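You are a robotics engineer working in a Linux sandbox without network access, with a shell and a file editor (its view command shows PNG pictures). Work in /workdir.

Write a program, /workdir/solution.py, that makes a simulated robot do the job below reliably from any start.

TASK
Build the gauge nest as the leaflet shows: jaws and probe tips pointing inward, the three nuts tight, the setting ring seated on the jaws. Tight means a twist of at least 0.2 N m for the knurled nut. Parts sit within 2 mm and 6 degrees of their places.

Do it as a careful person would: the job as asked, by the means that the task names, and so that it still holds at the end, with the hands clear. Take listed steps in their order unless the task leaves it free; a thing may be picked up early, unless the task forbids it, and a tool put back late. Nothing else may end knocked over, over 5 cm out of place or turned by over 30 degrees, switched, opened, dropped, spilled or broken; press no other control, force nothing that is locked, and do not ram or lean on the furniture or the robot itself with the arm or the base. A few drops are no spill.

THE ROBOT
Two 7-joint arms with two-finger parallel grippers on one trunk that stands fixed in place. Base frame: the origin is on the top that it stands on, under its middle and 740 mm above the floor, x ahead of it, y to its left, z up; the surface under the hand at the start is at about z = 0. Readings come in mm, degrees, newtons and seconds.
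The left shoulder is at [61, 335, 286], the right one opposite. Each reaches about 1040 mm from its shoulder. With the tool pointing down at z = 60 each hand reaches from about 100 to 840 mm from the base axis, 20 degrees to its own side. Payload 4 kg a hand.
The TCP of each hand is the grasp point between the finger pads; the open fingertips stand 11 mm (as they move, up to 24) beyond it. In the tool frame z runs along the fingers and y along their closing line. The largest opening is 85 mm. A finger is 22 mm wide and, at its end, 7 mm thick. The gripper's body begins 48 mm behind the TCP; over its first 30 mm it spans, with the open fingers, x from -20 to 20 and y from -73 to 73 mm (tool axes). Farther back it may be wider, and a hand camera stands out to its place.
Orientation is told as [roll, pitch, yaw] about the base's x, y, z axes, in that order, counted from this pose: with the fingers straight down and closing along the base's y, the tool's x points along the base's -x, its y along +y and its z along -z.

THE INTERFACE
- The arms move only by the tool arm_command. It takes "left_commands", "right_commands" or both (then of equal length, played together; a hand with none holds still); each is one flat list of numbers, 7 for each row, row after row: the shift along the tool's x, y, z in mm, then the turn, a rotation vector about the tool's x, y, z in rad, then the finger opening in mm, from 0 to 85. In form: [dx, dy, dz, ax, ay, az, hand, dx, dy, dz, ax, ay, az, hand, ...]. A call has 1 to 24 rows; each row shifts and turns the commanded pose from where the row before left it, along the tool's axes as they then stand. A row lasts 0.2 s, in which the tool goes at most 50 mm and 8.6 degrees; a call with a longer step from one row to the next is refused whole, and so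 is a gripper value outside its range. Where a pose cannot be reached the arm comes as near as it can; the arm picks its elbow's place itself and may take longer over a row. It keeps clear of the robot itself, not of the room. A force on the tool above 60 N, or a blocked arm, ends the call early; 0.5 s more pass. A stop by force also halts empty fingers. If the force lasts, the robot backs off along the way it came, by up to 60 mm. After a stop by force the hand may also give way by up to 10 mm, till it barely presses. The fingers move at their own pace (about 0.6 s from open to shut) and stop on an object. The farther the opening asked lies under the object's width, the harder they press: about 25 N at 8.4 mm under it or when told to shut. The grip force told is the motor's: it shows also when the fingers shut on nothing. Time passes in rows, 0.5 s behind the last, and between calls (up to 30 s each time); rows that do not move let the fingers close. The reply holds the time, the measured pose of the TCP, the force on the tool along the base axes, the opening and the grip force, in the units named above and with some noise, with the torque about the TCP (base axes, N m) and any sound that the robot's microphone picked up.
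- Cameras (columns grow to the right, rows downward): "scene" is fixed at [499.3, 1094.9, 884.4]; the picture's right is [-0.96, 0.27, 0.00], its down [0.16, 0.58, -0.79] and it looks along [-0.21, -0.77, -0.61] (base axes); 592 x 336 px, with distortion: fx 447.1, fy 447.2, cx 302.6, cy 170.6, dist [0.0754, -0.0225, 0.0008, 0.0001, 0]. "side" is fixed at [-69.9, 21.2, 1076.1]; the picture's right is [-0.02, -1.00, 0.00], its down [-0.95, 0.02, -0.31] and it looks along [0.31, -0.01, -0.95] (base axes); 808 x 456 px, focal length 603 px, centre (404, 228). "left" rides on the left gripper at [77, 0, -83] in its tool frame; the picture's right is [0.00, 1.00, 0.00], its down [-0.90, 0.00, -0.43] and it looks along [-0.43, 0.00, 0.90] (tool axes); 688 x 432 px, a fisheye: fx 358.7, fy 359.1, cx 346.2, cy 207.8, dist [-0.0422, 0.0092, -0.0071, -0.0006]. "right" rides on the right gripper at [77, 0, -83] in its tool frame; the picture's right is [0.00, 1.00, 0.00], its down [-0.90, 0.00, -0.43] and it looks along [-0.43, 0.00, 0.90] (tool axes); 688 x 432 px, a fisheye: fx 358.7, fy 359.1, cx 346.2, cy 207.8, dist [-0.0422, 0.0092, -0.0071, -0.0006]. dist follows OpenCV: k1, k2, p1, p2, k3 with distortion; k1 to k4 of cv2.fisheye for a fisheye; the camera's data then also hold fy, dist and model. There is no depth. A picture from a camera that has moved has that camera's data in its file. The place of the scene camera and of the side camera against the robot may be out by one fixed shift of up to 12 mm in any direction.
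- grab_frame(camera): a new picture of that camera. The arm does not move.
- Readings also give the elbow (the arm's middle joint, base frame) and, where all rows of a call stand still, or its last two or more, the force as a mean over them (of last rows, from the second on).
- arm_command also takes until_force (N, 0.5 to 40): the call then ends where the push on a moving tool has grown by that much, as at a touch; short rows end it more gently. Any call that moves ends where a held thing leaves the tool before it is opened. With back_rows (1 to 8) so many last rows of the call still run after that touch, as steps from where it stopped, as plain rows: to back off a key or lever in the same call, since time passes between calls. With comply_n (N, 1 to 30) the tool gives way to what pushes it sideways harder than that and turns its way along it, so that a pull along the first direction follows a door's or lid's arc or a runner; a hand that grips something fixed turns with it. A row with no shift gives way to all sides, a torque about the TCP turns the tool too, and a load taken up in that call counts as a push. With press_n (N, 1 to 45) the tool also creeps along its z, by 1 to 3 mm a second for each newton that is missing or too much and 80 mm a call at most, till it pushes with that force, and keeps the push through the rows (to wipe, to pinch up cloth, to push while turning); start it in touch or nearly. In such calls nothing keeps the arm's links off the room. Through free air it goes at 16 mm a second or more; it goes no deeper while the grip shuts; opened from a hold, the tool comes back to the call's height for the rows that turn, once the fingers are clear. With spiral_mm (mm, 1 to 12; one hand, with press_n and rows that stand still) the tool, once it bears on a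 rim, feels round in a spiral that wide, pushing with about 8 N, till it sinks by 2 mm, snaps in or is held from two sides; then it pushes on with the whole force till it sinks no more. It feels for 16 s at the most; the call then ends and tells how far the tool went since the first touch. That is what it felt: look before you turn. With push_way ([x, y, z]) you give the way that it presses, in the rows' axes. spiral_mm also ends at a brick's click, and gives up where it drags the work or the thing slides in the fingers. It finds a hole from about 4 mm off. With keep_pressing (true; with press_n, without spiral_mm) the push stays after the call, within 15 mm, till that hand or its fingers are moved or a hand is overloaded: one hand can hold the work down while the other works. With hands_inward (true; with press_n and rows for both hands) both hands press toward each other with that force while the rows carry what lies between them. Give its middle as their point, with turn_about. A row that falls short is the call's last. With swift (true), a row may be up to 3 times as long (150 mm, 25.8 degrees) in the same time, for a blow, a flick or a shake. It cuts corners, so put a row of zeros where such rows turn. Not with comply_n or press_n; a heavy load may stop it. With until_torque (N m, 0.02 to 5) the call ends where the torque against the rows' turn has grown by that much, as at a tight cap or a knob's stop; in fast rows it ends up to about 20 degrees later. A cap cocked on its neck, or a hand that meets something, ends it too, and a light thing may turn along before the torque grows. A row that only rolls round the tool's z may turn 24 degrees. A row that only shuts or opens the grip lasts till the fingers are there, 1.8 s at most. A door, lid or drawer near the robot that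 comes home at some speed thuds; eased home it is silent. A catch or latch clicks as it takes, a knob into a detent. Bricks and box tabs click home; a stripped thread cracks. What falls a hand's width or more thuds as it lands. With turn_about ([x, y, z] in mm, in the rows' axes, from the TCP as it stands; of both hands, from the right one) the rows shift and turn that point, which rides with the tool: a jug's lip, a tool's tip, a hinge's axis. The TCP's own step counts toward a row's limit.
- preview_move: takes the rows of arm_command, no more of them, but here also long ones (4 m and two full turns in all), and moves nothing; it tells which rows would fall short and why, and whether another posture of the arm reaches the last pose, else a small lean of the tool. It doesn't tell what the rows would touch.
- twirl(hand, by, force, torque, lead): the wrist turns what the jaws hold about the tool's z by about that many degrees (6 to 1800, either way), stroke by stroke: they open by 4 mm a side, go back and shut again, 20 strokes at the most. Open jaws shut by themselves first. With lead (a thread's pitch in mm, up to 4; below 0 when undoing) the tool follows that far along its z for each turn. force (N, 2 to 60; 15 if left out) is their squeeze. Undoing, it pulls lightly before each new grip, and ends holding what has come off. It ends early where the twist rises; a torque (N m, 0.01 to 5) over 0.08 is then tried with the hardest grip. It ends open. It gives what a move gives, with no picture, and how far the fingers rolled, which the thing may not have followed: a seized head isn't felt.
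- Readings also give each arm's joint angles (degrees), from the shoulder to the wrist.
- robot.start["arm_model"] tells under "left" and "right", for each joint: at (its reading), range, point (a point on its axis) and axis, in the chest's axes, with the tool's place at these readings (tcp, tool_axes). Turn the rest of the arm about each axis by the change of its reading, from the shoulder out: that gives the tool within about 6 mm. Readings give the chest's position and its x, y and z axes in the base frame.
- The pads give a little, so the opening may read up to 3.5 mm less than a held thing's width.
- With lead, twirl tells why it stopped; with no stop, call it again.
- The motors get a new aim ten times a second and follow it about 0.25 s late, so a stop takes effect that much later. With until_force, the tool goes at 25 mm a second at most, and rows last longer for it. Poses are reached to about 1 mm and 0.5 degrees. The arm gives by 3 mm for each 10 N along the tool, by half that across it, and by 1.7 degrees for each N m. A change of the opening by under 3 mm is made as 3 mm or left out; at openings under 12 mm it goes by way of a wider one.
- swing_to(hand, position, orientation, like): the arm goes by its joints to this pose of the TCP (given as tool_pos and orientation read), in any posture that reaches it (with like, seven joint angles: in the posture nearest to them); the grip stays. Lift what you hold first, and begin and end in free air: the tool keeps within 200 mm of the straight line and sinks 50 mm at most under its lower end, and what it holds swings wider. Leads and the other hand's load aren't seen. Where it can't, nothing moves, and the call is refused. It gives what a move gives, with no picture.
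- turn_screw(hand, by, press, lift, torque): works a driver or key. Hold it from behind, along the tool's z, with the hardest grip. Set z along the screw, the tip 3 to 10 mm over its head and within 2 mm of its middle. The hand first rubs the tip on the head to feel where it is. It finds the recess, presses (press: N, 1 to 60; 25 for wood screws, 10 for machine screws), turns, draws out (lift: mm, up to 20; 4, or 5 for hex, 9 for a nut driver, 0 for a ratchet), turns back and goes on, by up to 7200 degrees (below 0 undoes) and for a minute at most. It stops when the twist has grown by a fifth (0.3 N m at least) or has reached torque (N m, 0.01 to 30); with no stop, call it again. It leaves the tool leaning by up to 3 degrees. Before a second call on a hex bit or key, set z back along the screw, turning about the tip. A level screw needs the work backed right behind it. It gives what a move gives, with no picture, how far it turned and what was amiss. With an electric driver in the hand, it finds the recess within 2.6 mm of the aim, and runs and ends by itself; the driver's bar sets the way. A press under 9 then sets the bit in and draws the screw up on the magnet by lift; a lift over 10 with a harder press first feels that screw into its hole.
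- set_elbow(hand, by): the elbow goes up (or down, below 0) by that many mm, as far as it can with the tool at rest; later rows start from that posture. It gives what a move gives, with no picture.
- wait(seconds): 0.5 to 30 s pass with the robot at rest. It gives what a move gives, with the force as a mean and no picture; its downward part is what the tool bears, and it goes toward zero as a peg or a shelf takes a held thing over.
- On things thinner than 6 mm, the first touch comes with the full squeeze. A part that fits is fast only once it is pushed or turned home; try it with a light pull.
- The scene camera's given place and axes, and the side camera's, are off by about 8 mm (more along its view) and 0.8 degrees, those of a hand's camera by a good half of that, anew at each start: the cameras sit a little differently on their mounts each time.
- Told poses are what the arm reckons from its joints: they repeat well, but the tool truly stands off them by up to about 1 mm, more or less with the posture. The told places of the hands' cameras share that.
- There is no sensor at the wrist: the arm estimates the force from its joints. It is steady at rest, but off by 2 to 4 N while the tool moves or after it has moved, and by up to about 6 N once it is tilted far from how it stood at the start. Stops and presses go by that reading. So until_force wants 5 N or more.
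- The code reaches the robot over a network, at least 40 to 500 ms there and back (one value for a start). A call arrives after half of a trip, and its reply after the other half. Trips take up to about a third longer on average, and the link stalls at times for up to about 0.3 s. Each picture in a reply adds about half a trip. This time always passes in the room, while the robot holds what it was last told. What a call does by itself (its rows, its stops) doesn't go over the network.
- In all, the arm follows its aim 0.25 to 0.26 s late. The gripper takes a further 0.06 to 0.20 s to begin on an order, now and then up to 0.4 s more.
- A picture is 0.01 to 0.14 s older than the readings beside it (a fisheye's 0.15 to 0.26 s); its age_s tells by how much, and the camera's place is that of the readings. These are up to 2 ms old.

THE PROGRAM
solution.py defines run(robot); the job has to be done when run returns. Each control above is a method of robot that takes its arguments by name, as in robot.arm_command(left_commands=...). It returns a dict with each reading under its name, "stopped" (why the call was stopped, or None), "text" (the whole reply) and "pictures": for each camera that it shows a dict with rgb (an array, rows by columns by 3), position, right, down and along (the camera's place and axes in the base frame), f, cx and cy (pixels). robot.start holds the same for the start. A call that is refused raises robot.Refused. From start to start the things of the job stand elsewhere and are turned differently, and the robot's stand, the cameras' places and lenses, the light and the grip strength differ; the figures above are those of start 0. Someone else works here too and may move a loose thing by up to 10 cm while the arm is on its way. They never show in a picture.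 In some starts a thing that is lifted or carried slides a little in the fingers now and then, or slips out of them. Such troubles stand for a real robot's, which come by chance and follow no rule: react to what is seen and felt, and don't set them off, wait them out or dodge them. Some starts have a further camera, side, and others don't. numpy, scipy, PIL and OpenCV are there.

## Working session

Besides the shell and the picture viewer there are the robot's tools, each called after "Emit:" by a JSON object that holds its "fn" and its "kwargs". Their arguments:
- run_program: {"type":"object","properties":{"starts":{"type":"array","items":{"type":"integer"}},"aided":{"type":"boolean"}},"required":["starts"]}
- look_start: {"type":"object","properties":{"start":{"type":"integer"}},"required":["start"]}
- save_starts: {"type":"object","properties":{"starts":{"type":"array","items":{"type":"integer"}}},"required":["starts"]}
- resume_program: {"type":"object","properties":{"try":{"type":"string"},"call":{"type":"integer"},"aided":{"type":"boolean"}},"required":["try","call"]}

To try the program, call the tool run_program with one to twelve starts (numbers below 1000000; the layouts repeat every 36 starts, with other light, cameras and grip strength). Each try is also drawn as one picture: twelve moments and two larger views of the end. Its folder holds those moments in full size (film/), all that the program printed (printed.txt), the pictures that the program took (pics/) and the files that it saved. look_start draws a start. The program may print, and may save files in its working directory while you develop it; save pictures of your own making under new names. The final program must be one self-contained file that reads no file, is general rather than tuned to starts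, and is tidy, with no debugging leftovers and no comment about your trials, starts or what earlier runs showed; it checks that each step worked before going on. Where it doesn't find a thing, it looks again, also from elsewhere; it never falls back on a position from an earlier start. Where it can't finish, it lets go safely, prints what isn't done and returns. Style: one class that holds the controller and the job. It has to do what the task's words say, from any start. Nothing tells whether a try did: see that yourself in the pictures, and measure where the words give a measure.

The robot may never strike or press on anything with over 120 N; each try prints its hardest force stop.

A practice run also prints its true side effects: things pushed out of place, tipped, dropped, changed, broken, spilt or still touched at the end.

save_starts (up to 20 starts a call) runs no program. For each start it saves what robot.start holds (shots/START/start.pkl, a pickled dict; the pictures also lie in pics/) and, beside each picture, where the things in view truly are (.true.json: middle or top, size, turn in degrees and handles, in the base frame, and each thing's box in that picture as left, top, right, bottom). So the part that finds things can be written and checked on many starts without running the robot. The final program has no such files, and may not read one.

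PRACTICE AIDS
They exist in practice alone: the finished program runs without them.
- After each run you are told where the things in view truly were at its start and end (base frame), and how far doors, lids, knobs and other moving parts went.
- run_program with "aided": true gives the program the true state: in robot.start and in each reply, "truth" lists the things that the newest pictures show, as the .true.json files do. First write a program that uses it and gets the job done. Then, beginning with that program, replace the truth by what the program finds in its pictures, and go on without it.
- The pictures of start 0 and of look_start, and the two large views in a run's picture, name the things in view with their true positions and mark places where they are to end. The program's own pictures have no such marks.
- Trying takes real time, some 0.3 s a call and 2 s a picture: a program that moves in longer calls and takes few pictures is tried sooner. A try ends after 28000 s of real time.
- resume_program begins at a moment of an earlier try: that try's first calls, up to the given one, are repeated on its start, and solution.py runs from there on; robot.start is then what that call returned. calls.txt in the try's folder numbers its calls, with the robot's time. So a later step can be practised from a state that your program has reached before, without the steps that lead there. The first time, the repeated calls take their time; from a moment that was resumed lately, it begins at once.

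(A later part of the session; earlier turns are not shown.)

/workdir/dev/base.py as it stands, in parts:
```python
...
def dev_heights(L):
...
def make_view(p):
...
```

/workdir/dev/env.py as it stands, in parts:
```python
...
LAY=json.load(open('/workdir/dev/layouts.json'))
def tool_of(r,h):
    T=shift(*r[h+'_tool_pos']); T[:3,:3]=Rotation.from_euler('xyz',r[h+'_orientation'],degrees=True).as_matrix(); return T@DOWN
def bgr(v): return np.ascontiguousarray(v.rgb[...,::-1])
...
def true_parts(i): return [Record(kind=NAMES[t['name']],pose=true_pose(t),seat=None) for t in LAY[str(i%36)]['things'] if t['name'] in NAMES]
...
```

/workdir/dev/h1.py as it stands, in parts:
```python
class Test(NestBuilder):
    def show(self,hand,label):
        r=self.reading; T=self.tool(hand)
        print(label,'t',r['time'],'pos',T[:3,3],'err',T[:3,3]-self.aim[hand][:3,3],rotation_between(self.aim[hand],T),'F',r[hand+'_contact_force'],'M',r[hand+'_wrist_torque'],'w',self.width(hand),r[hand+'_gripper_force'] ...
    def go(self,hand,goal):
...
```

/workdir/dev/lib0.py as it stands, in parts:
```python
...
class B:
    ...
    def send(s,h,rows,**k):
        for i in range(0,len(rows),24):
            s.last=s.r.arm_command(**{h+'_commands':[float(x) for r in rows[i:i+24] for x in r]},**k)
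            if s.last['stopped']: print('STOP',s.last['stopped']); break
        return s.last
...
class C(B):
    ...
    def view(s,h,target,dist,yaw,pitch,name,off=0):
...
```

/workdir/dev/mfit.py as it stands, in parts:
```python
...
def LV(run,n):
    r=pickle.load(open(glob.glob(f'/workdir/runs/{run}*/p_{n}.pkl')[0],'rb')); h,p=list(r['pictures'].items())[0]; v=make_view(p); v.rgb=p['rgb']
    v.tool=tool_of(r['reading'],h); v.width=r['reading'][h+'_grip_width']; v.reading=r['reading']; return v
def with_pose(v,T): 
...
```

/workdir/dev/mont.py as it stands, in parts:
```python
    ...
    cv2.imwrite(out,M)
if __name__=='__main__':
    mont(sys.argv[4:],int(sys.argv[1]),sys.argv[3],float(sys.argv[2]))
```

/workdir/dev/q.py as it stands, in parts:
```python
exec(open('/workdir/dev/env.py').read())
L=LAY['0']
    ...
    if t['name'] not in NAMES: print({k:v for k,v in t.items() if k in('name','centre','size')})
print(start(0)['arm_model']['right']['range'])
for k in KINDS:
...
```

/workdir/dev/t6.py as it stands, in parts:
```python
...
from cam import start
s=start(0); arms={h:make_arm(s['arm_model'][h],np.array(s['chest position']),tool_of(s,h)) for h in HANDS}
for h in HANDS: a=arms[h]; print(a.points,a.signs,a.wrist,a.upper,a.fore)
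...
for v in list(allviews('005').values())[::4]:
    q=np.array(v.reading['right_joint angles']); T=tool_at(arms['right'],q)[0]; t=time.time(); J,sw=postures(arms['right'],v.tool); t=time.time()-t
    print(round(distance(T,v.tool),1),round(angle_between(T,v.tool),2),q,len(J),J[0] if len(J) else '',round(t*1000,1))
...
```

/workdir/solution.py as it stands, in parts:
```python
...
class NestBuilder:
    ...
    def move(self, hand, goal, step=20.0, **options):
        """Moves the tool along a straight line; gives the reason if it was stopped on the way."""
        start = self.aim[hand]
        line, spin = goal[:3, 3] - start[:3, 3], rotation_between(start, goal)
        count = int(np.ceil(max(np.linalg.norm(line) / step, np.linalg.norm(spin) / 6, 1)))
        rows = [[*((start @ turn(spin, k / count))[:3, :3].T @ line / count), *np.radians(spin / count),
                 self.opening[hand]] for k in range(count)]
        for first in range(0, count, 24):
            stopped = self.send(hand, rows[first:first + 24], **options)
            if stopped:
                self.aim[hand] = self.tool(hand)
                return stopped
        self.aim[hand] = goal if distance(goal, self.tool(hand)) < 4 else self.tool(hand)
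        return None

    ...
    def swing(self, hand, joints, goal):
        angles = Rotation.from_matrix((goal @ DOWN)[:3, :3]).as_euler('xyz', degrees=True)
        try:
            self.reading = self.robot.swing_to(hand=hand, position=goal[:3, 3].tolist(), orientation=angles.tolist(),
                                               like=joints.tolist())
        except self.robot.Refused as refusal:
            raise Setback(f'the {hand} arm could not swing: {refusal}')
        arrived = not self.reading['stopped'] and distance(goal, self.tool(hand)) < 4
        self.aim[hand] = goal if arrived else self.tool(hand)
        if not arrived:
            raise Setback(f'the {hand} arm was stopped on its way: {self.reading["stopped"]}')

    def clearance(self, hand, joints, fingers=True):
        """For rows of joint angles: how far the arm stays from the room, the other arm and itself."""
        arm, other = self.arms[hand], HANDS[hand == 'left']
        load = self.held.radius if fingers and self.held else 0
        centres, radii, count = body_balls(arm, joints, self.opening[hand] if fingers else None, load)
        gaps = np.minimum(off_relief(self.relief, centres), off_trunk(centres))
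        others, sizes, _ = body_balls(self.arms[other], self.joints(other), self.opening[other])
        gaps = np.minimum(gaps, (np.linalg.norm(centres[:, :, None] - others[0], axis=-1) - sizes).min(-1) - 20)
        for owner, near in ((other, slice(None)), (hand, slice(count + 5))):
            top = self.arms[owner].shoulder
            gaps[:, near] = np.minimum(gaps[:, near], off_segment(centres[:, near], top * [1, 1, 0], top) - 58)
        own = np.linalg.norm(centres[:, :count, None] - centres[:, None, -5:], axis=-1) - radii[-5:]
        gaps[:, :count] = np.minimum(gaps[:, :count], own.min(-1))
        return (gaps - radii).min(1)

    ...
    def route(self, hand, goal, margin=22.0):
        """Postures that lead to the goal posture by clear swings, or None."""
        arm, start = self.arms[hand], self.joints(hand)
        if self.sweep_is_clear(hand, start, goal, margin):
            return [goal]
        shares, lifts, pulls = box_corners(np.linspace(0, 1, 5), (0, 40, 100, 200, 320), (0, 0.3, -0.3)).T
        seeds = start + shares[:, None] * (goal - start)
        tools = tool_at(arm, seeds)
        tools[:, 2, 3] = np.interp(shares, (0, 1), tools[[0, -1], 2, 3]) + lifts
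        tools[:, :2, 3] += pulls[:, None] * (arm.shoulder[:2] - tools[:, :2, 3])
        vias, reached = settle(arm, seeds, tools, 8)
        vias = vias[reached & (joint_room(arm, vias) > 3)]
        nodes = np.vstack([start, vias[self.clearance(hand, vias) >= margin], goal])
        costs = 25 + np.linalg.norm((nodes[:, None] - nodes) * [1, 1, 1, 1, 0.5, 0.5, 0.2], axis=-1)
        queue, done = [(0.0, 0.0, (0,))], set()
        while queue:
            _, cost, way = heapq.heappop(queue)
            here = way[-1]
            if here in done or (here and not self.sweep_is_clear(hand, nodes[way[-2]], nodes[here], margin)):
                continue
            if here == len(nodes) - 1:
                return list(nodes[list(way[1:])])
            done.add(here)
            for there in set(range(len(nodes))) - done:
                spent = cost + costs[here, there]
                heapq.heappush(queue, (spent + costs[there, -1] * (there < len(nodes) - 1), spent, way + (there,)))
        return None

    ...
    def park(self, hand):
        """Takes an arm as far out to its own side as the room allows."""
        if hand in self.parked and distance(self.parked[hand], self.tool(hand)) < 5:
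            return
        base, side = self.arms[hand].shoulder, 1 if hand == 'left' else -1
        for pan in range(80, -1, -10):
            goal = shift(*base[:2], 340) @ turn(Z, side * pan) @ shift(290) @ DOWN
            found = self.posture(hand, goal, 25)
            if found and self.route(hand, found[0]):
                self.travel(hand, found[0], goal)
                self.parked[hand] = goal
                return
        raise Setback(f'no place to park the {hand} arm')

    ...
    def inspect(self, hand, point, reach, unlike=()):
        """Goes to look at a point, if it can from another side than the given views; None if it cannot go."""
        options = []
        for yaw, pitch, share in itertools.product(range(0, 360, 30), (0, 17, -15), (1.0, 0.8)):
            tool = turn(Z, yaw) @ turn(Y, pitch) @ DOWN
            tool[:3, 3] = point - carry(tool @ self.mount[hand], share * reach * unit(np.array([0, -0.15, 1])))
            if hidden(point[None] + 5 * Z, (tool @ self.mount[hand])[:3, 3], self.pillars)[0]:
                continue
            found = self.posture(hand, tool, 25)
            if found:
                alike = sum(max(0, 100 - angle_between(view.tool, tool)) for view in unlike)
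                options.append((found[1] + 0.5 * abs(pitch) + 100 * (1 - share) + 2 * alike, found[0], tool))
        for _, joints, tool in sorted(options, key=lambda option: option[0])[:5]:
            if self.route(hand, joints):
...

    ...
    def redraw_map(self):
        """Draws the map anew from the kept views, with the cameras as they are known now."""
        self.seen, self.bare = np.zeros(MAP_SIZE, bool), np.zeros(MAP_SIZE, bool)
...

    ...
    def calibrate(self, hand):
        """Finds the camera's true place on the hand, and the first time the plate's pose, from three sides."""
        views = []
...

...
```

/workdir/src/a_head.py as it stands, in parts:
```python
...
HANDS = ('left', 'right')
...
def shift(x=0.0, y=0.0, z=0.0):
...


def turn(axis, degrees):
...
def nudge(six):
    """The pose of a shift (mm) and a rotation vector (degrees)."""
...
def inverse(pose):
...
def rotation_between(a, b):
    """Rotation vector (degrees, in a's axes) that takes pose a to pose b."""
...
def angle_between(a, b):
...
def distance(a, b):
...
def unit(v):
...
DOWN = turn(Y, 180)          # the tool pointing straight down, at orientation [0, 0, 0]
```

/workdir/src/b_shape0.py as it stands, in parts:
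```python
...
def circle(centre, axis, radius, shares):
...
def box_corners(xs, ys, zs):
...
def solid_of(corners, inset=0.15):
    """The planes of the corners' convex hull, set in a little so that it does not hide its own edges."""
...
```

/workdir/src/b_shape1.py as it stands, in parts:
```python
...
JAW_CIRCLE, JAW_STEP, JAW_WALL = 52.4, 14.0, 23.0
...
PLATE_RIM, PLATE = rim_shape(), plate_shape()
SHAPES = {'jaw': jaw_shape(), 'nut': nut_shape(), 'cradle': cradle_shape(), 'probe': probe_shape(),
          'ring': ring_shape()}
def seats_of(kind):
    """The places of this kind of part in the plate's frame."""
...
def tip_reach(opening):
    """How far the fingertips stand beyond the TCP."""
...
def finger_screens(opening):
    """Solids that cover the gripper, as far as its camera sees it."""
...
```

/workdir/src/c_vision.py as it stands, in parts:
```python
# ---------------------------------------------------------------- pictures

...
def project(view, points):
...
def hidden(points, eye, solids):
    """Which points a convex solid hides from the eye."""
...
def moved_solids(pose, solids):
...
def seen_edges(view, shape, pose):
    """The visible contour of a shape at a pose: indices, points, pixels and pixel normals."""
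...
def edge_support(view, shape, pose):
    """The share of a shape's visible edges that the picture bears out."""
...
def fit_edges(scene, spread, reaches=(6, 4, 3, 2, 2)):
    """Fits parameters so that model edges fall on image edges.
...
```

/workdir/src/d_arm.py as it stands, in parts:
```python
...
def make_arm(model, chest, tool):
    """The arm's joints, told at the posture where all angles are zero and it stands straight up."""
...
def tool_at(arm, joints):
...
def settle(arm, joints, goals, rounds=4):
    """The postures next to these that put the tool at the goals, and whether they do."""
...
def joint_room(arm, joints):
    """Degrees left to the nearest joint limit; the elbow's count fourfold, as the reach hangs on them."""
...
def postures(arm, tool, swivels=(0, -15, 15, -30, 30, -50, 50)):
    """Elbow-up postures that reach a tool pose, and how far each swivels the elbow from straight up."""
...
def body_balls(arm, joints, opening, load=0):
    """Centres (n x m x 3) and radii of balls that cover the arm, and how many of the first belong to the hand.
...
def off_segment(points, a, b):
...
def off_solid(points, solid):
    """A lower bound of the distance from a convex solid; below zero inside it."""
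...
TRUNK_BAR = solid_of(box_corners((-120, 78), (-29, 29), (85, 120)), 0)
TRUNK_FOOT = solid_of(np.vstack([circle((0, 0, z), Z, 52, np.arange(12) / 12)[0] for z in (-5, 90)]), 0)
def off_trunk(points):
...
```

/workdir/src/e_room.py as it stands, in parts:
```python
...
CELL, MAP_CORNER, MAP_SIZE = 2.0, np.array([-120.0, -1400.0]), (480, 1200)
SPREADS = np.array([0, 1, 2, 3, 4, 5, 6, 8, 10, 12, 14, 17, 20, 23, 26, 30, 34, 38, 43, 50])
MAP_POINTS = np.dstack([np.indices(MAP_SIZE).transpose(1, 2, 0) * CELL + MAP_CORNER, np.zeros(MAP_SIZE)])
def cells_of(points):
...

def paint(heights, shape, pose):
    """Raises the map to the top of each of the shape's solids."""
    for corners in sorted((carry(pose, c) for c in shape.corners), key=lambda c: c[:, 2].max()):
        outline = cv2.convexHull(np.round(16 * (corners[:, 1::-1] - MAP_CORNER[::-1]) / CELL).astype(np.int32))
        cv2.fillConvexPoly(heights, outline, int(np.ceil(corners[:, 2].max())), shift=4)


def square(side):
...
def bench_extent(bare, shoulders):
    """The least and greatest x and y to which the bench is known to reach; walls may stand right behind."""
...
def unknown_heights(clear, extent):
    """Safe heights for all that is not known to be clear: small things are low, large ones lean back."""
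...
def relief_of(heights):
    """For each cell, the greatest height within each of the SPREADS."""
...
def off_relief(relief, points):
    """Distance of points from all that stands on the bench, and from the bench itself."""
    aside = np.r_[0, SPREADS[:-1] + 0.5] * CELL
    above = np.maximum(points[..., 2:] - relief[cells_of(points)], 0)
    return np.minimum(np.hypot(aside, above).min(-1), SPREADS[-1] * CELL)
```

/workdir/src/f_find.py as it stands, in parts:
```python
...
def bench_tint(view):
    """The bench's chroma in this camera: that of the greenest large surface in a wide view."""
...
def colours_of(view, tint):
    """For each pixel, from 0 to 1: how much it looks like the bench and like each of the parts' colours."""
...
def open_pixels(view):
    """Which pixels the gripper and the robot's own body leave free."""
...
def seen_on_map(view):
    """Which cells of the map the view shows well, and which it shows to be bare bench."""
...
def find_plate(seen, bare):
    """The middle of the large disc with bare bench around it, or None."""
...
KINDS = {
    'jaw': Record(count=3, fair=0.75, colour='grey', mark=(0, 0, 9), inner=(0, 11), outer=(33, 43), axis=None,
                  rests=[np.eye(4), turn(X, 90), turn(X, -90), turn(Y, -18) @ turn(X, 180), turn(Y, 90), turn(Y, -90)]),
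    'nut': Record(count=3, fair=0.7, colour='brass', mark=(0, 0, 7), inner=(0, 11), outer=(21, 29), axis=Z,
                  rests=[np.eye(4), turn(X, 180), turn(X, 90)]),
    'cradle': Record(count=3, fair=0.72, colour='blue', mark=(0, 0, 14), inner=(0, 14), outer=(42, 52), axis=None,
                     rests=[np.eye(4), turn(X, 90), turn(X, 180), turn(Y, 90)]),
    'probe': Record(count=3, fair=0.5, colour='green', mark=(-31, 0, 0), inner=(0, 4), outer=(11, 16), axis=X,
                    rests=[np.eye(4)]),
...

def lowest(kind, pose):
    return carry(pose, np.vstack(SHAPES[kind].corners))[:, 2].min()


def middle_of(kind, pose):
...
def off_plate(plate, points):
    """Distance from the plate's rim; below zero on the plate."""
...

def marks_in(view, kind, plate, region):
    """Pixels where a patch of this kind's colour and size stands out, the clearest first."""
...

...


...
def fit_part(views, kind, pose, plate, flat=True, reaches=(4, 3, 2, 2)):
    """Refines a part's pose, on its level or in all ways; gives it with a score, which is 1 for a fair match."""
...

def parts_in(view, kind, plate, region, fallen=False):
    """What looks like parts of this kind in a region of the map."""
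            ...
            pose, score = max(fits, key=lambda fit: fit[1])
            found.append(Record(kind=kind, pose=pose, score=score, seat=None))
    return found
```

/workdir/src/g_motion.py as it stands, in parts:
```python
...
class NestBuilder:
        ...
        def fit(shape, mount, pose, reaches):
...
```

View /workdir/v/m.png

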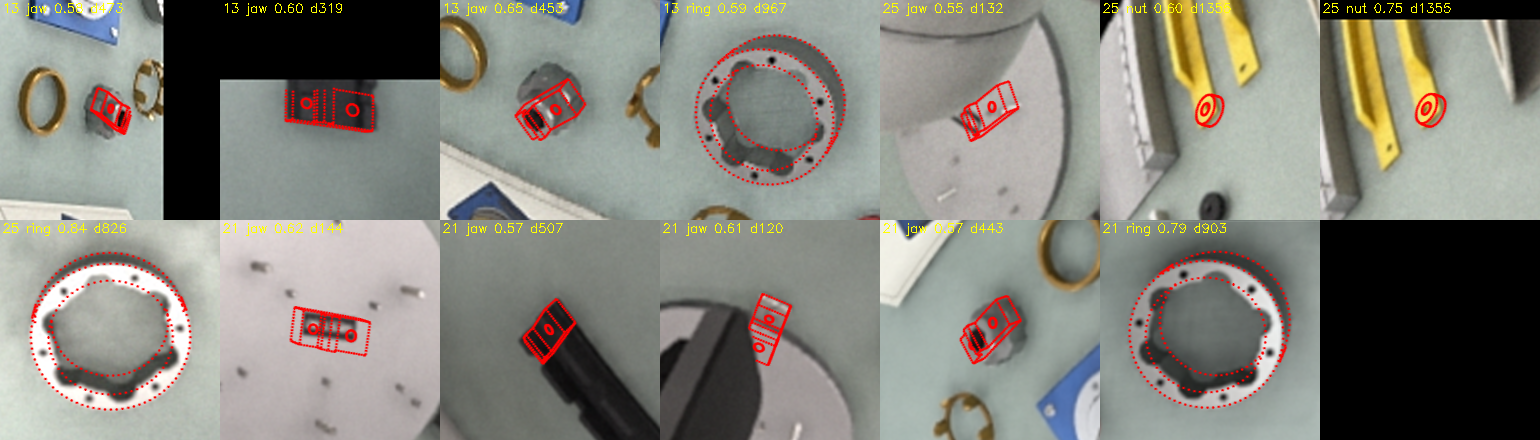

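```bash
cd /workdir && python3 - <<'E'
import re
def sub(f,a,b):
    s=open(f).read(); assert s.count(a)==1,(f,a,s.count(a)); open(f,'w').write(s.replace(a,b))
sub('src/e_room.py','''def paint(heights, shape, pose):
    """Raises the map to the top of each of the shape's solids."""
    for corners in sorted((carry(pose, c) for c in shape.corners), key=lambda c: c[:, 2].max()):
        outline = cv2.convexHull(np.round(16 * (corners[:, 1::-1] - MAP_CORNER[::-1]) / CELL).astype(np.int32))
        cv2.fillConvexPoly(heights, outline, int(np.ceil(corners[:, 2].max())), shift=4)
''','''def fill(chart, corners, value):
    outline = cv2.convexHull(np.round(16 * (corners[:, 1::-1] - MAP_CORNER[::-1]) / CELL).astype(np.int32))
    cv2.fillConvexPoly(chart, outline, value, shift=4)


def heights_of(things):
    """The map of heights for pairs of a shape and its pose."""
    heights = np.zeros(MAP_SIZE, np.int16)
    solids = [carry(pose, corners) for shape, pose in things for corners in shape.corners]
    for corners in sorted(solids, key=lambda corners: corners[:, 2].max()):
        fill(heights, corners, int(np.ceil(corners[:, 2].max())))
    return heights
''')
sub('src/e_room.py','''    aside = np.r_[0, SPREADS[:-1] + 0.5] * CELL
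    above = np.maximum(points[..., 2:] - relief[cells_of(points)], 0)
    return np.minimum(np.hypot(aside, above).min(-1), SPREADS[-1] * CELL)
''','''    aside = np.r_[0, SPREADS[:relief.shape[-1]] + 0.5] * CELL
    above = np.maximum(points[..., 2:] - relief[cells_of(points)], 0)
    return np.minimum(np.hypot(aside[:-1], above).min(-1), aside[-1])
''')
sub('src/f_find.py',"rests=[np.eye(4), turn(X, 180), turn(X, 90)]),","rests=[np.eye(4), turn(Y, 180), turn(Y, 90)]),")
sub('src/f_find.py',"count=3, fair=0.5, colour='green'","count=3, fair=0.42, colour='green'")
sub('src/f_find.py','''def lowest(kind, pose):
    return carry(pose, np.vstack(SHAPES[kind].corners))[:, 2].min()
''','''SURE, DOUBTFUL = 0.8, 0.6          # scores


def corners_of(kind, pose):
    return carry(pose, np.vstack(SHAPES[kind].corners))


def lowest(kind, pose):
    return corners_of(kind, pose)[:, 2].min()
''')
sub('src/f_find.py','''def marks_in(view''','''def levelled(kind, pose):
    """The same place of a round part that lies on its side, told with its y level."""
    axis = KINDS[kind].axis
    if axis is None or abs(pose[2, :3] @ axis) > 0.8:
        return pose
    return min((pose @ turn(axis, roll) for roll in range(360)), key=lambda p: 9 * abs(p[2, 1]) - p[2, 2])


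def shade_of(part):
    """The cells that a part covers or hides in the view where it was found."""
    corners, shade = corners_of(part.kind, part.pose), np.zeros(MAP_SIZE, np.uint8)
    if part.view is not None:
        eye = part.view.pose[:3, 3]
        corners = np.vstack([corners, eye + (corners - eye) * eye[2] / (eye[2] - corners[:, 2:])])
    fill(shade, corners, 1)
    return cv2.dilate(shade, square(14)) > 0


def marks_in(view''')
sub('src/f_find.py','''def parts_in(view''','''def fit_propped(views, kind, pose, plate):
    """The best pose and score for a part that may lean on something or lie on top of it."""
    middle = middle_of(kind, pose)
    ray = views[0].pose[:3, 3] - middle
    starts = [shift(*middle + rise * ray / ray[2]) @ turn(axis, 1) @ shift(*-middle) @ pose
              for rise in (0, 7, 15, 25) for axis in (0 * X, 18 * X, -18 * X, 18 * Y, -18 * Y)]
    fits = [fit_part(views, kind, start, plate, False, (7, 5, 3, 2, 2)) for start in starts]
    pose, score = max(fits, key=lambda fit: fit[1] * (lowest(kind, fit[0]) > -3))
    return levelled(kind, shift(z=max(-lowest(kind, pose), 0)) @ pose), score


def parts_in(view''')
sub('src/f_find.py',"found.append(Record(kind=kind, pose=pose, score=score, seat=None))","found.append(Record(kind=kind, pose=pose, score=score, view=view, seat=None, tight=False, misses=[]))")
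E
cat > src/f_grasp.py <<'E'


# ---------------------------------------------------------------- grasps

def span(first, last, gap=3.0):
    return np.arange(first, last + 0.1, gap)


def pinch(axis, width, enough, cost, *patches):
    """A way to pinch a part: the closing axis and the points that the pads may bear on, of which enough are wanted."""
    return Record(axis=axis, width=width, enough=enough, cost=cost, points=np.vstack([box_corners(*p) for p in patches]))


PINCHES = {
    'jaw': [pinch(Y, 22, 16, 0, (span(-21, 21), [0], span(3, 12)), ([6, 9], [0], span(15, 21))),
            pinch(X, 49, 14, 8, ([0], span(-9, 9), span(3, 12)))],
    'nut': [pinch(Y, 26, 7, 0, ([0], [0], span(4, 13, 1)))],
    'cradle': [pinch(Y, 24, 12, 0, (span(-21, 21), [0], span(3, 9)), ([-20, -17, 17, 20], [0], span(12, 33))),
               pinch(X, 46, 16, 8, ([0], span(-9, 9), span(3, 21)))],
    'probe': [pinch(Y, 14, 10, 0, (span(-12, 12, 1.5), [0], [0])), pinch(X, 69, 1, 25, ([-1.2], [0], [0]))],
    'ring': [pinch(Y, 80, 6, 0, ([0], [0], span(2, 24, 2)))]}

# How each kind is held for fitting: the level of the fingertips on it, the places along it with the hand's turn,
# its like turns about z where it lies and on its seat, how far over its seat it is free, and its radius.
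FITS = {
    'jaw': Record(tips=2.5, holds=list(itertools.product((-2, 6, -10), (0, 180))), spins=[0], turns=[0], free=23, radius=28),
    'nut': Record(tips=5.5, holds=[(0, 0)], spins=range(0, 360, 15), turns=[0, 180], free=9, radius=15),
    'cradle': Record(tips=2.5, holds=[(0, 0)], spins=[0, 180], turns=[0, 180], free=9, radius=30),
    'probe': Record(tips=-5, holds=[(0, 0), (0, 180)], spins=[0], turns=[0], free=16, radius=36),
    'ring': Record(tips=13, holds=[(0, 0)], spins=range(0, 360, 15), turns=range(0, 360, 60), free=16, radius=44)}
HOVER, SQUEEZE = 70.0, 12.0


def fitting_hold(kind, along=0.0, yaw=0.0):
    """The tool's pose in the frame of a part that is held for fitting."""
    return shift(along, 0, FITS[kind].tips + tip_reach(PINCHES[kind][0].width)) @ turn(Z, yaw) @ DOWN


def finger_points(width, opening):
    """Points on the fingers, over their way from the opening to the part's width, in tool axes."""
    return np.array([(x, side * y, tip_reach(width) - back)
                     for back, thick, half in ((0, 7, 11), (12, 11, 11), (24, 15, 11), (38, 30, 20))
                     for x in np.linspace(-half, half, 5) for side in (-1, 1)
                     for y in np.linspace(width / 2 + 1, opening / 2 + thick, 3)])


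def finger_costs(relief, tools, width):
    """For tool poses: the opening to come down with, and a cost for tight room that is infinite if there is none."""
    openings, costs, near = np.minimum(width + np.array([14.0, 7.0]), 85), [], relief[..., :6]
    for extra, opening in zip((0, 12), openings):
        points = finger_points(width, opening) @ tools[:, :3, :3].transpose(0, 2, 1) + tools[:, None, :3, 3]
        room = np.minimum(off_relief(near, points + 5 * Z).min(1), 7)
        costs.append(np.where(off_relief(near, points).min(1) > 0.9, extra + 5 * (7 - room), np.inf))
    return openings[np.argmin(costs, 0)], np.min(costs, 0)


def fitting_grasps(kind, pose, relief):
    """The grasps in which a part that lies at this pose can be fitted."""
    width, grasps = PINCHES[kind][0].width, []
    for spin, (rank, (along, yaw)) in itertools.product(FITS[kind].spins, enumerate(FITS[kind].holds)):
        alike, hold = pose @ turn(Z, spin), fitting_hold(kind, along, yaw)
        (opening,), (cost,) = finger_costs(relief, (alike @ hold)[None], width)
        if pose[2, 2] > 0.85 and cost < np.inf:
            grasps.append(Record(pose=alike, hold=hold, rank=rank, width=width, opening=opening, cost=cost + 2 * abs(along)))
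    return grasps


def turns_from_upright(pose):
    return int(pose[2, 2] < 0.7) + int(pose[2, 2] < -0.7)


def pinch_holds(kind, pose, way, closing, tilt):
    """Tool poses in the part's frame that pinch it well at this closing direction and tilt, and their costs."""
    up = pose[2, :3]
    down = unit(closing * (closing @ up) - up)
    across, ahead = np.cross(closing, down), turn(closing, tilt)[:3, :3] @ down
    axes = np.column_stack([np.cross(closing, ahead), closing, ahead])
    corners, middle = np.vstack(SHAPES[kind].corners), way.points.mean(0)
    overhang = 11 * abs(axes[:, 0] @ up) + (way.width / 2 + 14) * abs(closing @ up)
    slides, levels = np.array(list(itertools.product(span(-21, 21), (2.5, 5, 8, 11, 14.5, 18, 22, 27, 33)))).T
    depths = ((corners @ up).min() + levels + overhang - middle @ up) / (down @ up)
    tips = middle + slides[:, None] * across + depths[:, None] * down
    on_pad, body = (way.points - tips[:, None]) @ axes, (corners - tips[:, None]) @ axes
    covered = (np.abs(on_pad[..., 0]) < 9) & (on_pad[..., 2] < -2) & (on_pad[..., 2] > -34)
    count = covered.sum(1)
    good = (count >= 0.55 * way.enough) & ~((np.abs(body[..., 0]) < 22) & (body[..., 2] < -40)).any(1)
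    lever = (covered @ ((way.points - middle) @ across)) / np.maximum(count, 1)
    costs = way.cost + 0.4 * abs(tilt) + np.abs(lever) + 0.2 * np.abs(slides) + 40 * (1 - np.minimum(count / way.enough, 1))
    holds = np.tile(np.eye(4), (len(tips), 1, 1))
    holds[:, :3, :3], holds[:, :3, 3] = axes, tips - tip_reach(way.width) * ahead
    return holds[good], costs[good]


def moving_grasps(kind, pose, relief):
    """The grasps in which a part can be moved or turned toward upright, the best first.

    Each tells how the part is to rest then, and how far it has to be held over the bench for the fingers' sake.
    """
    grasps = []
    for spin, way, sign, tilt in itertools.product(FITS[kind].spins, PINCHES[kind], (1, -1), (0, -15, 15, -28, 28, -38, 38, -52, 52)):
        alike = pose @ turn(Z, spin)
        if abs(alike[2, :3] @ way.axis) > 0.45:
            continue
        holds, costs = pinch_holds(kind, alike, way, sign * way.axis, tilt)
        if not len(holds):
            continue
        openings, room = finger_costs(relief, alike @ holds, way.width)
        for rest in KINDS[kind].rests:
            lean = np.degrees(np.arccos(np.clip(-(rest @ holds[0])[2, 2], -1, 1)))
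            if lean > 56 or abs(rest[2, :3] @ way.axis) > 0.1 or turns_from_upright(rest) > turns_from_upright(pose):
                continue
            tips = (rest @ holds)[:, 2] @ np.array([[-11, 11], [0, 0], [tip_reach(way.width)] * 2, [1, 1]])
            drops = np.maximum(2 + lowest(kind, rest) - tips.min(1), 0)
            totals = costs + room + 3 * drops + 0.3 * lean + np.where(drops < 7, 300 * turns_from_upright(rest), np.inf)
            best = totals.argmin()
            if totals[best] < np.inf:
                grasps.append(Record(pose=alike, hold=holds[best], width=way.width, opening=openings[best],
                                     cost=totals[best], rest=shift(z=-lowest(kind, rest)) @ rest, drop=drops[best]))
    return sorted(grasps, key=lambda grasp: grasp.cost)
E
```

```text
(no output)
```

```bash
cd /workdir && cat > src/g_motion.py <<'E'


# ---------------------------------------------------------------- the controller and the job

Setback = RuntimeError          # a step did not work; the job may try it again


class NestBuilder:
    def __init__(self, robot):
        self.robot, self.reading = robot, robot.start
        chest = np.array(robot.start['chest position'])
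        self.aim = {hand: self.tool(hand) for hand in HANDS}
        self.opening = {hand: 85.0 for hand in HANDS}
        self.arms = {hand: make_arm(robot.start['arm_model'][hand], chest, self.aim[hand]) for hand in HANDS}
        self.shoulders = np.array([self.arms[hand].shoulder for hand in HANDS])
        self.pillars = [TRUNK_BAR, TRUNK_FOOT] + [
            solid_of(np.vstack([circle(top * [1, 1, k], Z, 52, np.arange(8) / 8)[0] for k in (0, 1.2)]))
            for top in self.shoulders]
        self.hand, self.parked = 'right', {hand: self.joints(hand) for hand in HANDS}
        self.mount, self.tint, self.calibrated, self.views = {}, {}, set(), []
        self.plate, self.parts, self.phantoms, self.held, self.lost_at = None, [], [], None, None
        self.reviewed = False
        for hand in HANDS:
            view = make_view(robot.start['pictures'][hand])
            self.mount[hand], self.tint[hand] = inverse(self.aim[hand]) @ view.pose, bench_tint(view)
            self.views.append(self.study(hand, view))
        self.redraw_map()

    # ---- readings

    def tool(self, hand):
        pose = shift(*self.reading[hand + '_tool_pos'])
        pose[:3, :3] = Rotation.from_euler('xyz', self.reading[hand + '_orientation'], degrees=True).as_matrix()
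        return pose @ DOWN

    def joints(self, hand):
        return np.array(self.reading[hand + '_joint angles'])

    def width(self, hand):
        return self.reading[hand + '_grip_width']

    def heed(self, reading):
        """Takes in a reply of the robot and gives the reason of a stop; notices when the held part is gone."""
        self.reading, hand, stopped = reading, self.hand, reading['stopped']
        if stopped:
            self.aim[hand] = self.tool(hand)
        if self.held and ('left the tool' in (stopped or '') or self.width(hand) < self.held.width - 6):
            kind, self.held, self.aim[hand] = self.held.kind, None, self.tool(hand)
            self.lost_at, self.reviewed = self.aim[hand][:3, 3] * [1, 1, 0], False
            raise Setback(f'a {kind} slipped out of the fingers')
        return stopped

    # ---- moving the hand that is in use

    def send(self, steps, **options):
        rows = [float(number) for step in steps for number in (*step, self.opening[self.hand])]
        return self.heed(self.robot.arm_command(**{self.hand + '_commands': rows}, **options))

    def move(self, goal, step=20.0, twist=6.0, **options):
        """Moves the tool along a straight line; gives the reason if it was stopped on the way."""
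        start = self.aim[self.hand]
        line, spin = goal[:3, 3] - start[:3, 3], rotation_between(start, goal)
        count = int(np.ceil(max(np.linalg.norm(line) / step, np.linalg.norm(spin) / twist, 1)))
        steps = [[*((start @ turn(spin, k / count))[:3, :3].T @ line / count), *np.radians(spin / count)]
                 for k in range(count)]
        for first in range(0, count, 24):
            if stopped := self.send(steps[first:first + 24], **options):
                return stopped
        self.aim[self.hand] = goal if distance(goal, self.tool(self.hand)) < 4 else self.tool(self.hand)
        return None

    def lift(self, height):
        self.move(shift(z=height) @ self.aim[self.hand])

    def roll(self, degrees, **options):
        """Turns the tool about its own z; gives the reason if it was stopped on the way."""
        count = int(abs(degrees) / 23) + 1
        self.aim[self.hand] = self.aim[self.hand] @ turn(Z, degrees)
        return self.send([[0, 0, 0, 0, 0, np.radians(degrees / count)]] * count, **options)

    def grip(self, opening):
        self.opening[self.hand] = float(np.clip(opening, 0, 85))
        self.send([np.zeros(6)])

    def swing(self, joints, goal):
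        hand, angles = self.hand, Rotation.from_matrix((goal @ DOWN)[:3, :3]).as_euler('xyz', degrees=True)
        try:
            reading = self.robot.swing_to(hand=hand, position=goal[:3, 3].tolist(), orientation=angles.tolist(),
                                          like=joints.tolist())
        except self.robot.Refused as refusal:
            raise Setback(f'the {hand} arm could not swing: {refusal}') from None
        if self.heed(reading) or distance(goal, self.tool(hand)) > 4:
            self.aim[hand] = self.tool(hand)
            raise Setback(f'the {hand} arm was stopped on its way: {reading["stopped"]}')
        self.aim[hand] = goal

    def travel(self, joints, goal):
        way = self.route(joints)
        if way is None:
            raise Setback(f'no clear way for the {self.hand} arm')
        for via in way[:-1]:
            self.swing(via, tool_at(self.arms[self.hand], via)[0])
        self.swing(joints, goal)

    def parking(self, hand):
        """Clear postures with their tool poses, from the farthest out on the arm's own side inward."""
        for pan in range(80, -1, -10):
            goal = shift(*self.arms[hand].shoulder[:2], 340) @ turn(Z, pan if hand == 'left' else -pan) @ shift(290) @ DOWN
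            if distance(goal, self.tool(hand)) < 5:
                yield self.joints(hand), goal
            elif found := self.posture(hand, goal, margin=22):
                yield found.joints, goal

    def park(self, hand):
        self.hand = hand
        for joints, goal in self.parking(hand):
            there = distance(goal, self.tool(hand)) < 5
            if there or self.route(joints):
                if not there:
                    self.travel(joints, goal)
                self.parked[hand] = self.joints(hand)
                return
        raise Setback(f'no place to park the {hand} arm')

    def use(self, hand):
        """Takes the other arm out of the way and gets this one ready."""
        before = self.hand
        try:
            self.park(HANDS[hand == 'left'])
        except Setback:
            self.hand = before
            raise
        self.hand = hand
        if self.calibrated and hand not in self.calibrated and not self.calibrate():
            raise Setback(f'the {hand} camera does not make out the plate')

    # ---- planning motions

    def clearance(self, hand, joints, fingers=True):
        """For rows of joint angles: how far the arm stays from the room, the other arm and itself."""
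        arm, other = self.arms[hand], HANDS[hand == 'left']
        load = FITS[self.held.kind].radius if fingers and self.held else 0
        centres, radii, count = body_balls(arm, joints, self.opening[hand] if fingers else None, load)
        gaps = np.minimum(off_relief(self.relief, centres), off_trunk(centres))
        stance = self.joints(other) if hand == self.hand else self.parked[other]
        others, sizes, _ = body_balls(self.arms[other], stance, self.opening[other])
        gaps = np.minimum(gaps, (np.linalg.norm(centres[:, :, None] - others[0], axis=-1) - sizes).min(-1) - 20)
        for owner, near in ((other, slice(None)), (hand, slice(count + 5))):
            top = self.arms[owner].shoulder
            gaps[:, near] = np.minimum(gaps[:, near], off_segment(centres[:, near], top * [1, 1, 0], top) - 58)
        own = np.linalg.norm(centres[:, :count, None] - centres[:, None, -5:], axis=-1) - radii[-5:]
        gaps[:, :count] = np.minimum(gaps[:, :count], own.min(-1))
        return (gaps - radii).min(1)

    def posture(self, hand, goal, below=None, margin=12.0):
        """The handiest clear posture for a tool pose, from which the tool can go on to a pose below; or None."""
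        arm = self.arms[hand]
        joints, swivels = postures(arm, goal)
        if not len(joints):
            return None
        gaps, room, onward = self.clearance(hand, joints, below is None), joint_room(arm, joints), joints
        if below is not None:
            onward, reached = settle(arm, joints, below, 6)
            gaps = np.where(reached, np.minimum(gaps, self.clearance(hand, onward, False)), 0)
            room = np.minimum(room, joint_room(arm, onward))
        costs = (np.abs(swivels) + np.maximum(45 - gaps, 0) + np.maximum(25 - room, 0)
                 + 0.1 * np.abs(joints - self.joints(hand)).sum(1) + np.where((gaps < margin) | (room < 3), np.inf, 0))
        best = costs.argmin()
        return Record(joints=joints[best], onward=onward[best], cost=costs[best]) if costs[best] < np.inf else None

    def sweep_is_clear(self, a, b, margin):
        joints = a + np.linspace(0, 1, 3 + int(np.abs(b - a).max() / 2.5))[:, None] * (b - a)
        path = tool_at(self.arms[self.hand], joints)[:, :3, 3]
        if off_segment(path, path[0], path[-1] + 1e-3).max() > 150 or path[:, 2].min() < path[[0, -1], 2].min() - 30:
            return False
        gaps = self.clearance(self.hand, joints)
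        return gaps.min() >= min(margin, gaps[0] - 2, gaps[-1] - 2)

    def route(self, goal, margin=22.0):
        """Postures that lead to the goal posture by clear swings, or None."""
        arm, start = self.arms[self.hand], self.joints(self.hand)
        if self.sweep_is_clear(start, goal, margin):
            return [goal]
        shares, lifts, pulls = box_corners(np.linspace(0, 1, 5), (0, 40, 100, 200, 320), (0, 0.3, -0.3)).T
        seeds = start + shares[:, None] * (goal - start)
        tools = tool_at(arm, seeds)
        tools[:, 2, 3] = np.interp(shares, (0, 1), tools[[0, -1], 2, 3]) + lifts
        tools[:, :2, 3] += pulls[:, None] * (arm.shoulder[:2] - tools[:, :2, 3])
        vias, reached = settle(arm, seeds, tools, 8)
        vias = vias[reached & (joint_room(arm, vias) > 3)]
        nodes = np.vstack([start, vias[self.clearance(self.hand, vias) >= margin], goal])
        costs = 25 + np.linalg.norm((nodes[:, None] - nodes) * [1, 1, 1, 1, 0.5, 0.5, 0.2], axis=-1)
        queue, done = [(0.0, 0.0, (0,))], set()
        while queue:
            _, cost, way = heapq.heappop(queue)
            here = way[-1]
            if here in done or (here and not self.sweep_is_clear(nodes[way[-2]], nodes[here], margin)):
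                continue
            if here == len(nodes) - 1:
                return list(nodes[list(way[1:])])
            done.add(here)
            for there in set(range(len(nodes))) - done:
                spent = cost + costs[here, there]
                heapq.heappush(queue, (spent + costs[there, -1] * (there < len(nodes) - 1), spent, way + (there,)))
        return None

    def roll_range(self, hand, joints):
        """How far the tool is free to roll back and forward from this posture, in degrees."""
        arm, ends = self.arms[hand], []
        for rolls in (-span(0, 264, 6), span(0, 264, 6)):
            tried = joints + np.outer(rolls * np.sign(arm.axes[6] @ arm.tool[:3, 2]), np.eye(7)[6])
            free = (self.clearance(hand, tried, False) > 12) & (np.abs(tried[:, 6]) < 132)
            ends.append(rolls[max(np.argmin([*free, False]) - 1, 0)])
        return ends

    # ---- looking

    def study(self, hand, view):
        view.hand, view.tool = hand, self.tool(hand)
        view.pose = view.tool @ self.mount[hand]
        view.screens = moved_solids(view.tool, finger_screens(self.width(hand))) + self.pillars
        view.colours, view.free = colours_of(view, self.tint[hand]), open_pixels(view)
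        return view

    def look(self):
        self.send([np.zeros(6)])
        return self.study(self.hand, make_view(self.robot.grab_frame(camera=self.hand)['pictures'][self.hand]))

    def screened(self, view, but=None):
        """The view with the parts on and near the plate among the things that hide."""
        near = [part for part in self.parts if part is not but and off_plate(self.plate, part.pose[:3, 3]) < 60]
        solids = [solid for part in near for solid in moved_solids(part.pose, SHAPES[part.kind].solids)]
        return Record(**{**vars(view), 'screens': view.screens + solids})

    def inspect(self, point, reach, unlike=(), aside=0.0):
        """Goes to look at a point, if it can from another side than the given views; None if it cannot go."""
        options, mount = [], self.mount[self.hand]
        for yaw, pitch, share in itertools.product(range(0, 360, 30), (0, 17, -15), (1.0, 0.8)):
            tool = turn(Z, yaw) @ turn(Y, pitch) @ DOWN
            tool[:3, 3] = point - carry(tool @ mount, share * reach * unit(np.array([aside, -0.15, 1])))
            if hidden(point[None] + 5 * Z, (tool @ mount)[:3, 3], self.pillars)[0]:
                continue
            if found := self.posture(self.hand, tool, margin=25):
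                alike = sum(max(0, 100 - angle_between(view.tool, tool)) for view in unlike)
                options.append((found.cost + 0.5 * abs(pitch) + 100 * (1 - share) + 2 * alike, found.joints, tool))
        for _, joints, tool in sorted(options, key=lambda option: option[0])[:5]:
            if self.route(joints):
                self.travel(joints, tool)
                view = self.look()
                self.chart([view])
                return view
        return None

    def calibrate(self):
        """Finds the camera's true place on the hand, and the first time the plate's pose, from three sides."""
        hand, views = self.hand, []
        for reach, aside in ((350, 0.4), (260, 0.0), (350, -0.4)):
            views += filter(None, [self.inspect(self.plate[:3, 3], reach, views, aside)])
        if not any(angle_between(a.tool, b.tool) > 70 for a, b in itertools.combinations(views, 2)):
            return False
        sights = [self.screened(view) for view in views]

        def fit(shape, mount, pose, reaches):
            def unpack(x):
                return mount @ nudge(x[:6]), shift(*x[6:8]) @ pose @ turn(Z, x[8])

            def scene(x):
                camera, place = unpack(x)
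                for view in sights:
                    view.pose = view.tool @ camera
                return [(view, shape, place) for view in sights]
            x, support = fit_edges(scene, (5, 5, 10, 0.8, 0.8, 0.8, 15, 15, 3), reaches)
            scene(x)
            return *unpack(x), support

        mount, plate, _ = fit(PLATE_RIM, self.mount[hand], self.plate, (22, 16, 12, 8, 5, 3))
        if not self.calibrated:
            plate = max((plate @ turn(Z, yaw) for yaw in np.arange(0, 360, 1.5)),
                        key=lambda pose: sum(edge_support(view, PLATE, pose) for view in sights[:2]))
        mount, plate, support = fit(PLATE, mount, plate, (5, 4, 3, 2, 2))
        if support > 0.6:
            self.mount[hand], self.plate = mount, self.plate if self.calibrated else plate
            self.calibrated.add(hand)
            self.views += views
            self.redraw_map()
        return support > 0.6

    def sight_plate(self, view):
        """The plate's pose as this close view shows it, which takes out the arm's own error here."""
        view = self.screened(view)
        x, support = fit_edges(lambda x: [(view, PLATE, self.plate @ nudge(x))], (1, 1, 0.4, 0.15, 0.15, 0.4), (4, 3, 2, 2))
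        return self.plate @ nudge(x) if support > 0.4 else self.plate

    # ---- the map

    def chart(self, views):
        for view in views:
            seen, bare = seen_on_map(view)
            self.seen |= seen
            self.bare |= bare
        self.update_relief()

    def redraw_map(self):
        """Draws the map anew from the kept views, with the cameras as they are known now."""
        self.seen, self.bare = np.zeros(MAP_SIZE, bool), np.zeros(MAP_SIZE, bool)
        for view in self.views:
            view.pose = view.tool @ self.mount[view.hand]
        self.chart(self.views)

    def update_relief(self):
        plate = heights_of([] if self.plate is None else [(PLATE, self.plate)])
        clear = np.any([self.bare, cv2.dilate(plate, square(24)) > 0, *map(shade_of, self.parts)], axis=0)
        self.fixtures = np.maximum(plate, unknown_heights(clear, bench_extent(self.bare, self.shoulders)))
        self.relief = self.relief_without(None)

    def relief_without(self, but):
        parts = [(SHAPES[part.kind], part.pose) for part in self.parts if part is not but]
        return relief_of(np.maximum(self.fixtures, heights_of(parts)))
E
cat > src/h_stock.py <<'E'

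    # ---- keeping track of the parts

    def loose(self, kind=None):
        return [part for part in self.parts if part.seat is None and kind in (None, part.kind)]

    def free_seats(self, kind):
        taken = [part.seat for part in self.parts if part.kind == kind]
        return [seat for seat in range(KINDS[kind].count) if seat not in taken]

    def missing(self, score=0.0):
        """The kinds of which not all parts are known with this score."""
        return [kind for kind in KINDS
                if sum(part.kind == kind and part.score >= score for part in self.parts) < KINDS[kind].count]

    def forget(self, part):
        self.parts = [other for other in self.parts if other is not part]

    def rivals(self, find, others):
        """Those of the others that show at the same place as a find, in its view."""
        def spot(part):
            return project(find.view, middle_of(part.kind, part.pose))
        reach = 11 * find.view.focal[0] / distance(find.view.pose, find.pose)
        return [other for other in others if other.kind == find.kind and np.linalg.norm(spot(other) - spot(find)) < reach]

    def enter(self, find):
        """Lists a find unless a better one is listed in its place; of each kind only the best are kept."""
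        rivals = self.rivals(find, self.parts)
        if find.score < DOUBTFUL or (find.score < SURE and self.rivals(find, self.phantoms)):
            return
        if any(rival.seat is not None or rival.score > find.score for rival in rivals):
            return
        for rival in rivals:
            self.forget(rival)
        self.parts.append(find)
        if len(self.loose(find.kind)) > len(self.free_seats(find.kind)):
            self.forget(min(self.loose(find.kind), key=lambda part: part.score))

    def finds_in(self, view, kinds, fallen):
        region = cv2.morphologyEx(self.bare.astype(np.uint8), cv2.MORPH_CLOSE, square(100)) > 0
        region |= off_plate(self.plate, MAP_POINTS) < 0
        return [find for kind in kinds for find in parts_in(view, kind, self.plate, region, fallen)]

    def take_stock(self, view, kinds, fallen=False):
        for find in self.finds_in(view, kinds, fallen):
            self.enter(find)
        self.update_relief()

    def refine(self, part, view):
        """Locates a part anew with one more view, and notes it if the part lies on a free seat."""
        kind, both = part.kind, [part.view, view]
        pose, score = fit_part([view], kind, part.pose, self.plate, reaches=(8, 5, 3, 2, 2))
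        if part.view is not None and (score < 1 or off_plate(self.plate, pose[:3, 3]) < 45):
            propped, merit = fit_propped(both, kind, part.pose, self.plate)
            differs = distance(pose, propped) > 3.5 or pose[2, :3] @ propped[2, :3] < 0.99
            if differs and merit > max(fit_part(both, kind, part.pose, self.plate)[1] + 0.05, DOUBTFUL):
                pose, score = propped, merit
        if score >= DOUBTFUL:
            part.pose, part.view = pose, view
            for seat in self.free_seats(kind):
                off = inverse(self.plate @ seats_of(kind)[seat]) @ pose
                if distance(off, np.eye(4)) < 2.5 and off[2, 2] > 0.99 and (kind != 'probe' or off[0, 0] > 0.99):
                    part.seat = seat
        part.score = score

    def survey(self, fallen=False):
        """Looks over the bench, from the plate outward, until all parts and their surroundings have been seen."""
        points, tried = MAP_POINTS[::10, ::10], np.zeros(MAP_SIZE, bool)[::10, ::10]
        within = np.linalg.norm(points[..., :2] - self.arms[self.hand].shoulder[:2], axis=-1) < 830
        within &= ~np.any([off_solid(points + 5 * Z, pillar) < 10 for pillar in self.pillars], axis=0)
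        for _ in range(20):
            near_bench = cv2.dilate(self.bare.astype(np.uint8), square(100))[::10, ::10] > 0
            wanted = within & near_bench & (points[..., 0] > 0) & ~self.seen[::10, ::10] & ~tried
            if not self.missing(SURE):
                wanted &= np.any([np.linalg.norm(points - part.pose[:3, 3], axis=-1) < 170 for part in self.parts], 0)
            crowd = cv2.GaussianBlur(wanted.astype(np.float32), (0, 0), 5) * wanted
            if crowd.max() < 0.06:
                return
            if self.calibrated:
                crowd *= (crowd >= 0.06) / (150 + np.linalg.norm(points - self.plate[:3, 3] + 200 * Y, axis=-1)) ** 2
            point = points[np.unravel_index(crowd.argmax(), crowd.shape)]
            tried |= np.linalg.norm(points - point, axis=-1) < 70
            views = list(filter(None, [self.inspect(point, 430)]))
            if not self.calibrated:
                self.views += views
                views = self.views if self.locate_plate() else []
            for view in views:
                if view.hand in self.calibrated:
                    self.take_stock(view, self.missing(SURE) if fallen else KINDS, fallen)

    def locate_plate(self):
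        middle = find_plate(self.seen, self.bare)
        self.plate = None if middle is None else shift(*middle)
        self.update_relief()
        return middle is not None and self.calibrate()

    def search(self):
        """Looks for missing parts: from several sides where one was lost, then all over the bench with each hand."""
        kinds, views = self.missing(), []
        for reach in () if self.lost_at is None else (300, 300, 400, 400):
            views += filter(None, [self.inspect(self.lost_at, reach, views)])
            for view, other in itertools.permutations(views[-2:], 2):
                for find in self.finds_in(view, kinds, True):
                    if find.score > 0.3 and not self.rivals(find, self.parts):
                        self.refine(find, other)
                        self.enter(find)
            self.update_relief()
            if not self.missing(SURE):
                return
        for hand in (self.hand, HANDS[self.hand == 'left']):
            if self.missing():
                self.use(hand)
                self.seen[:] = False
                self.survey(fallen=True)
        if self.missing():
            raise Setback('not found: a ' + ', a '.join(self.missing()))

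    def sits(self, part, views):
        """Whether the views show a fitted part where it was put."""
        views, shape = [self.screened(view, part) for view in views], SHAPES[part.kind]
        if max(seen_edges(view, shape, part.pose).share for view in views) < 0.35:
            return True
        x, support = fit_edges(lambda x: [(view, shape, part.pose @ nudge(x)) for view in views],
                               (2, 2, 2, 3, 3, 3), (4, 3, 2, 2))
        return support > 0.65 * KINDS[part.kind].fair and np.linalg.norm(x[:3]) < 3.5 and np.linalg.norm(x[3:]) < 6

    def review(self):
        """Checks all fitted parts from two sides; one that is not in its place counts as lost there."""
        views = []
        for _ in range(2):
            views += filter(None, [self.inspect(self.plate[:3, 3], 290, views)])
        self.reviewed = True
        for part in self.parts:
            if views and part.seat is not None and not part.tight and not self.sits(part, views):
                self.give_up_on(part, f'a {part.kind} has left its seat')

    def give_up_on(self, part, reason):
        self.forget(part)
        self.lost_at = part.pose[:3, 3] * [1, 1, 0]
        raise Setback(reason)
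E
cat > src/i_job.py <<'E'

    # ---- planning grasps

    def pick_plan(self, hand, part, grasp):
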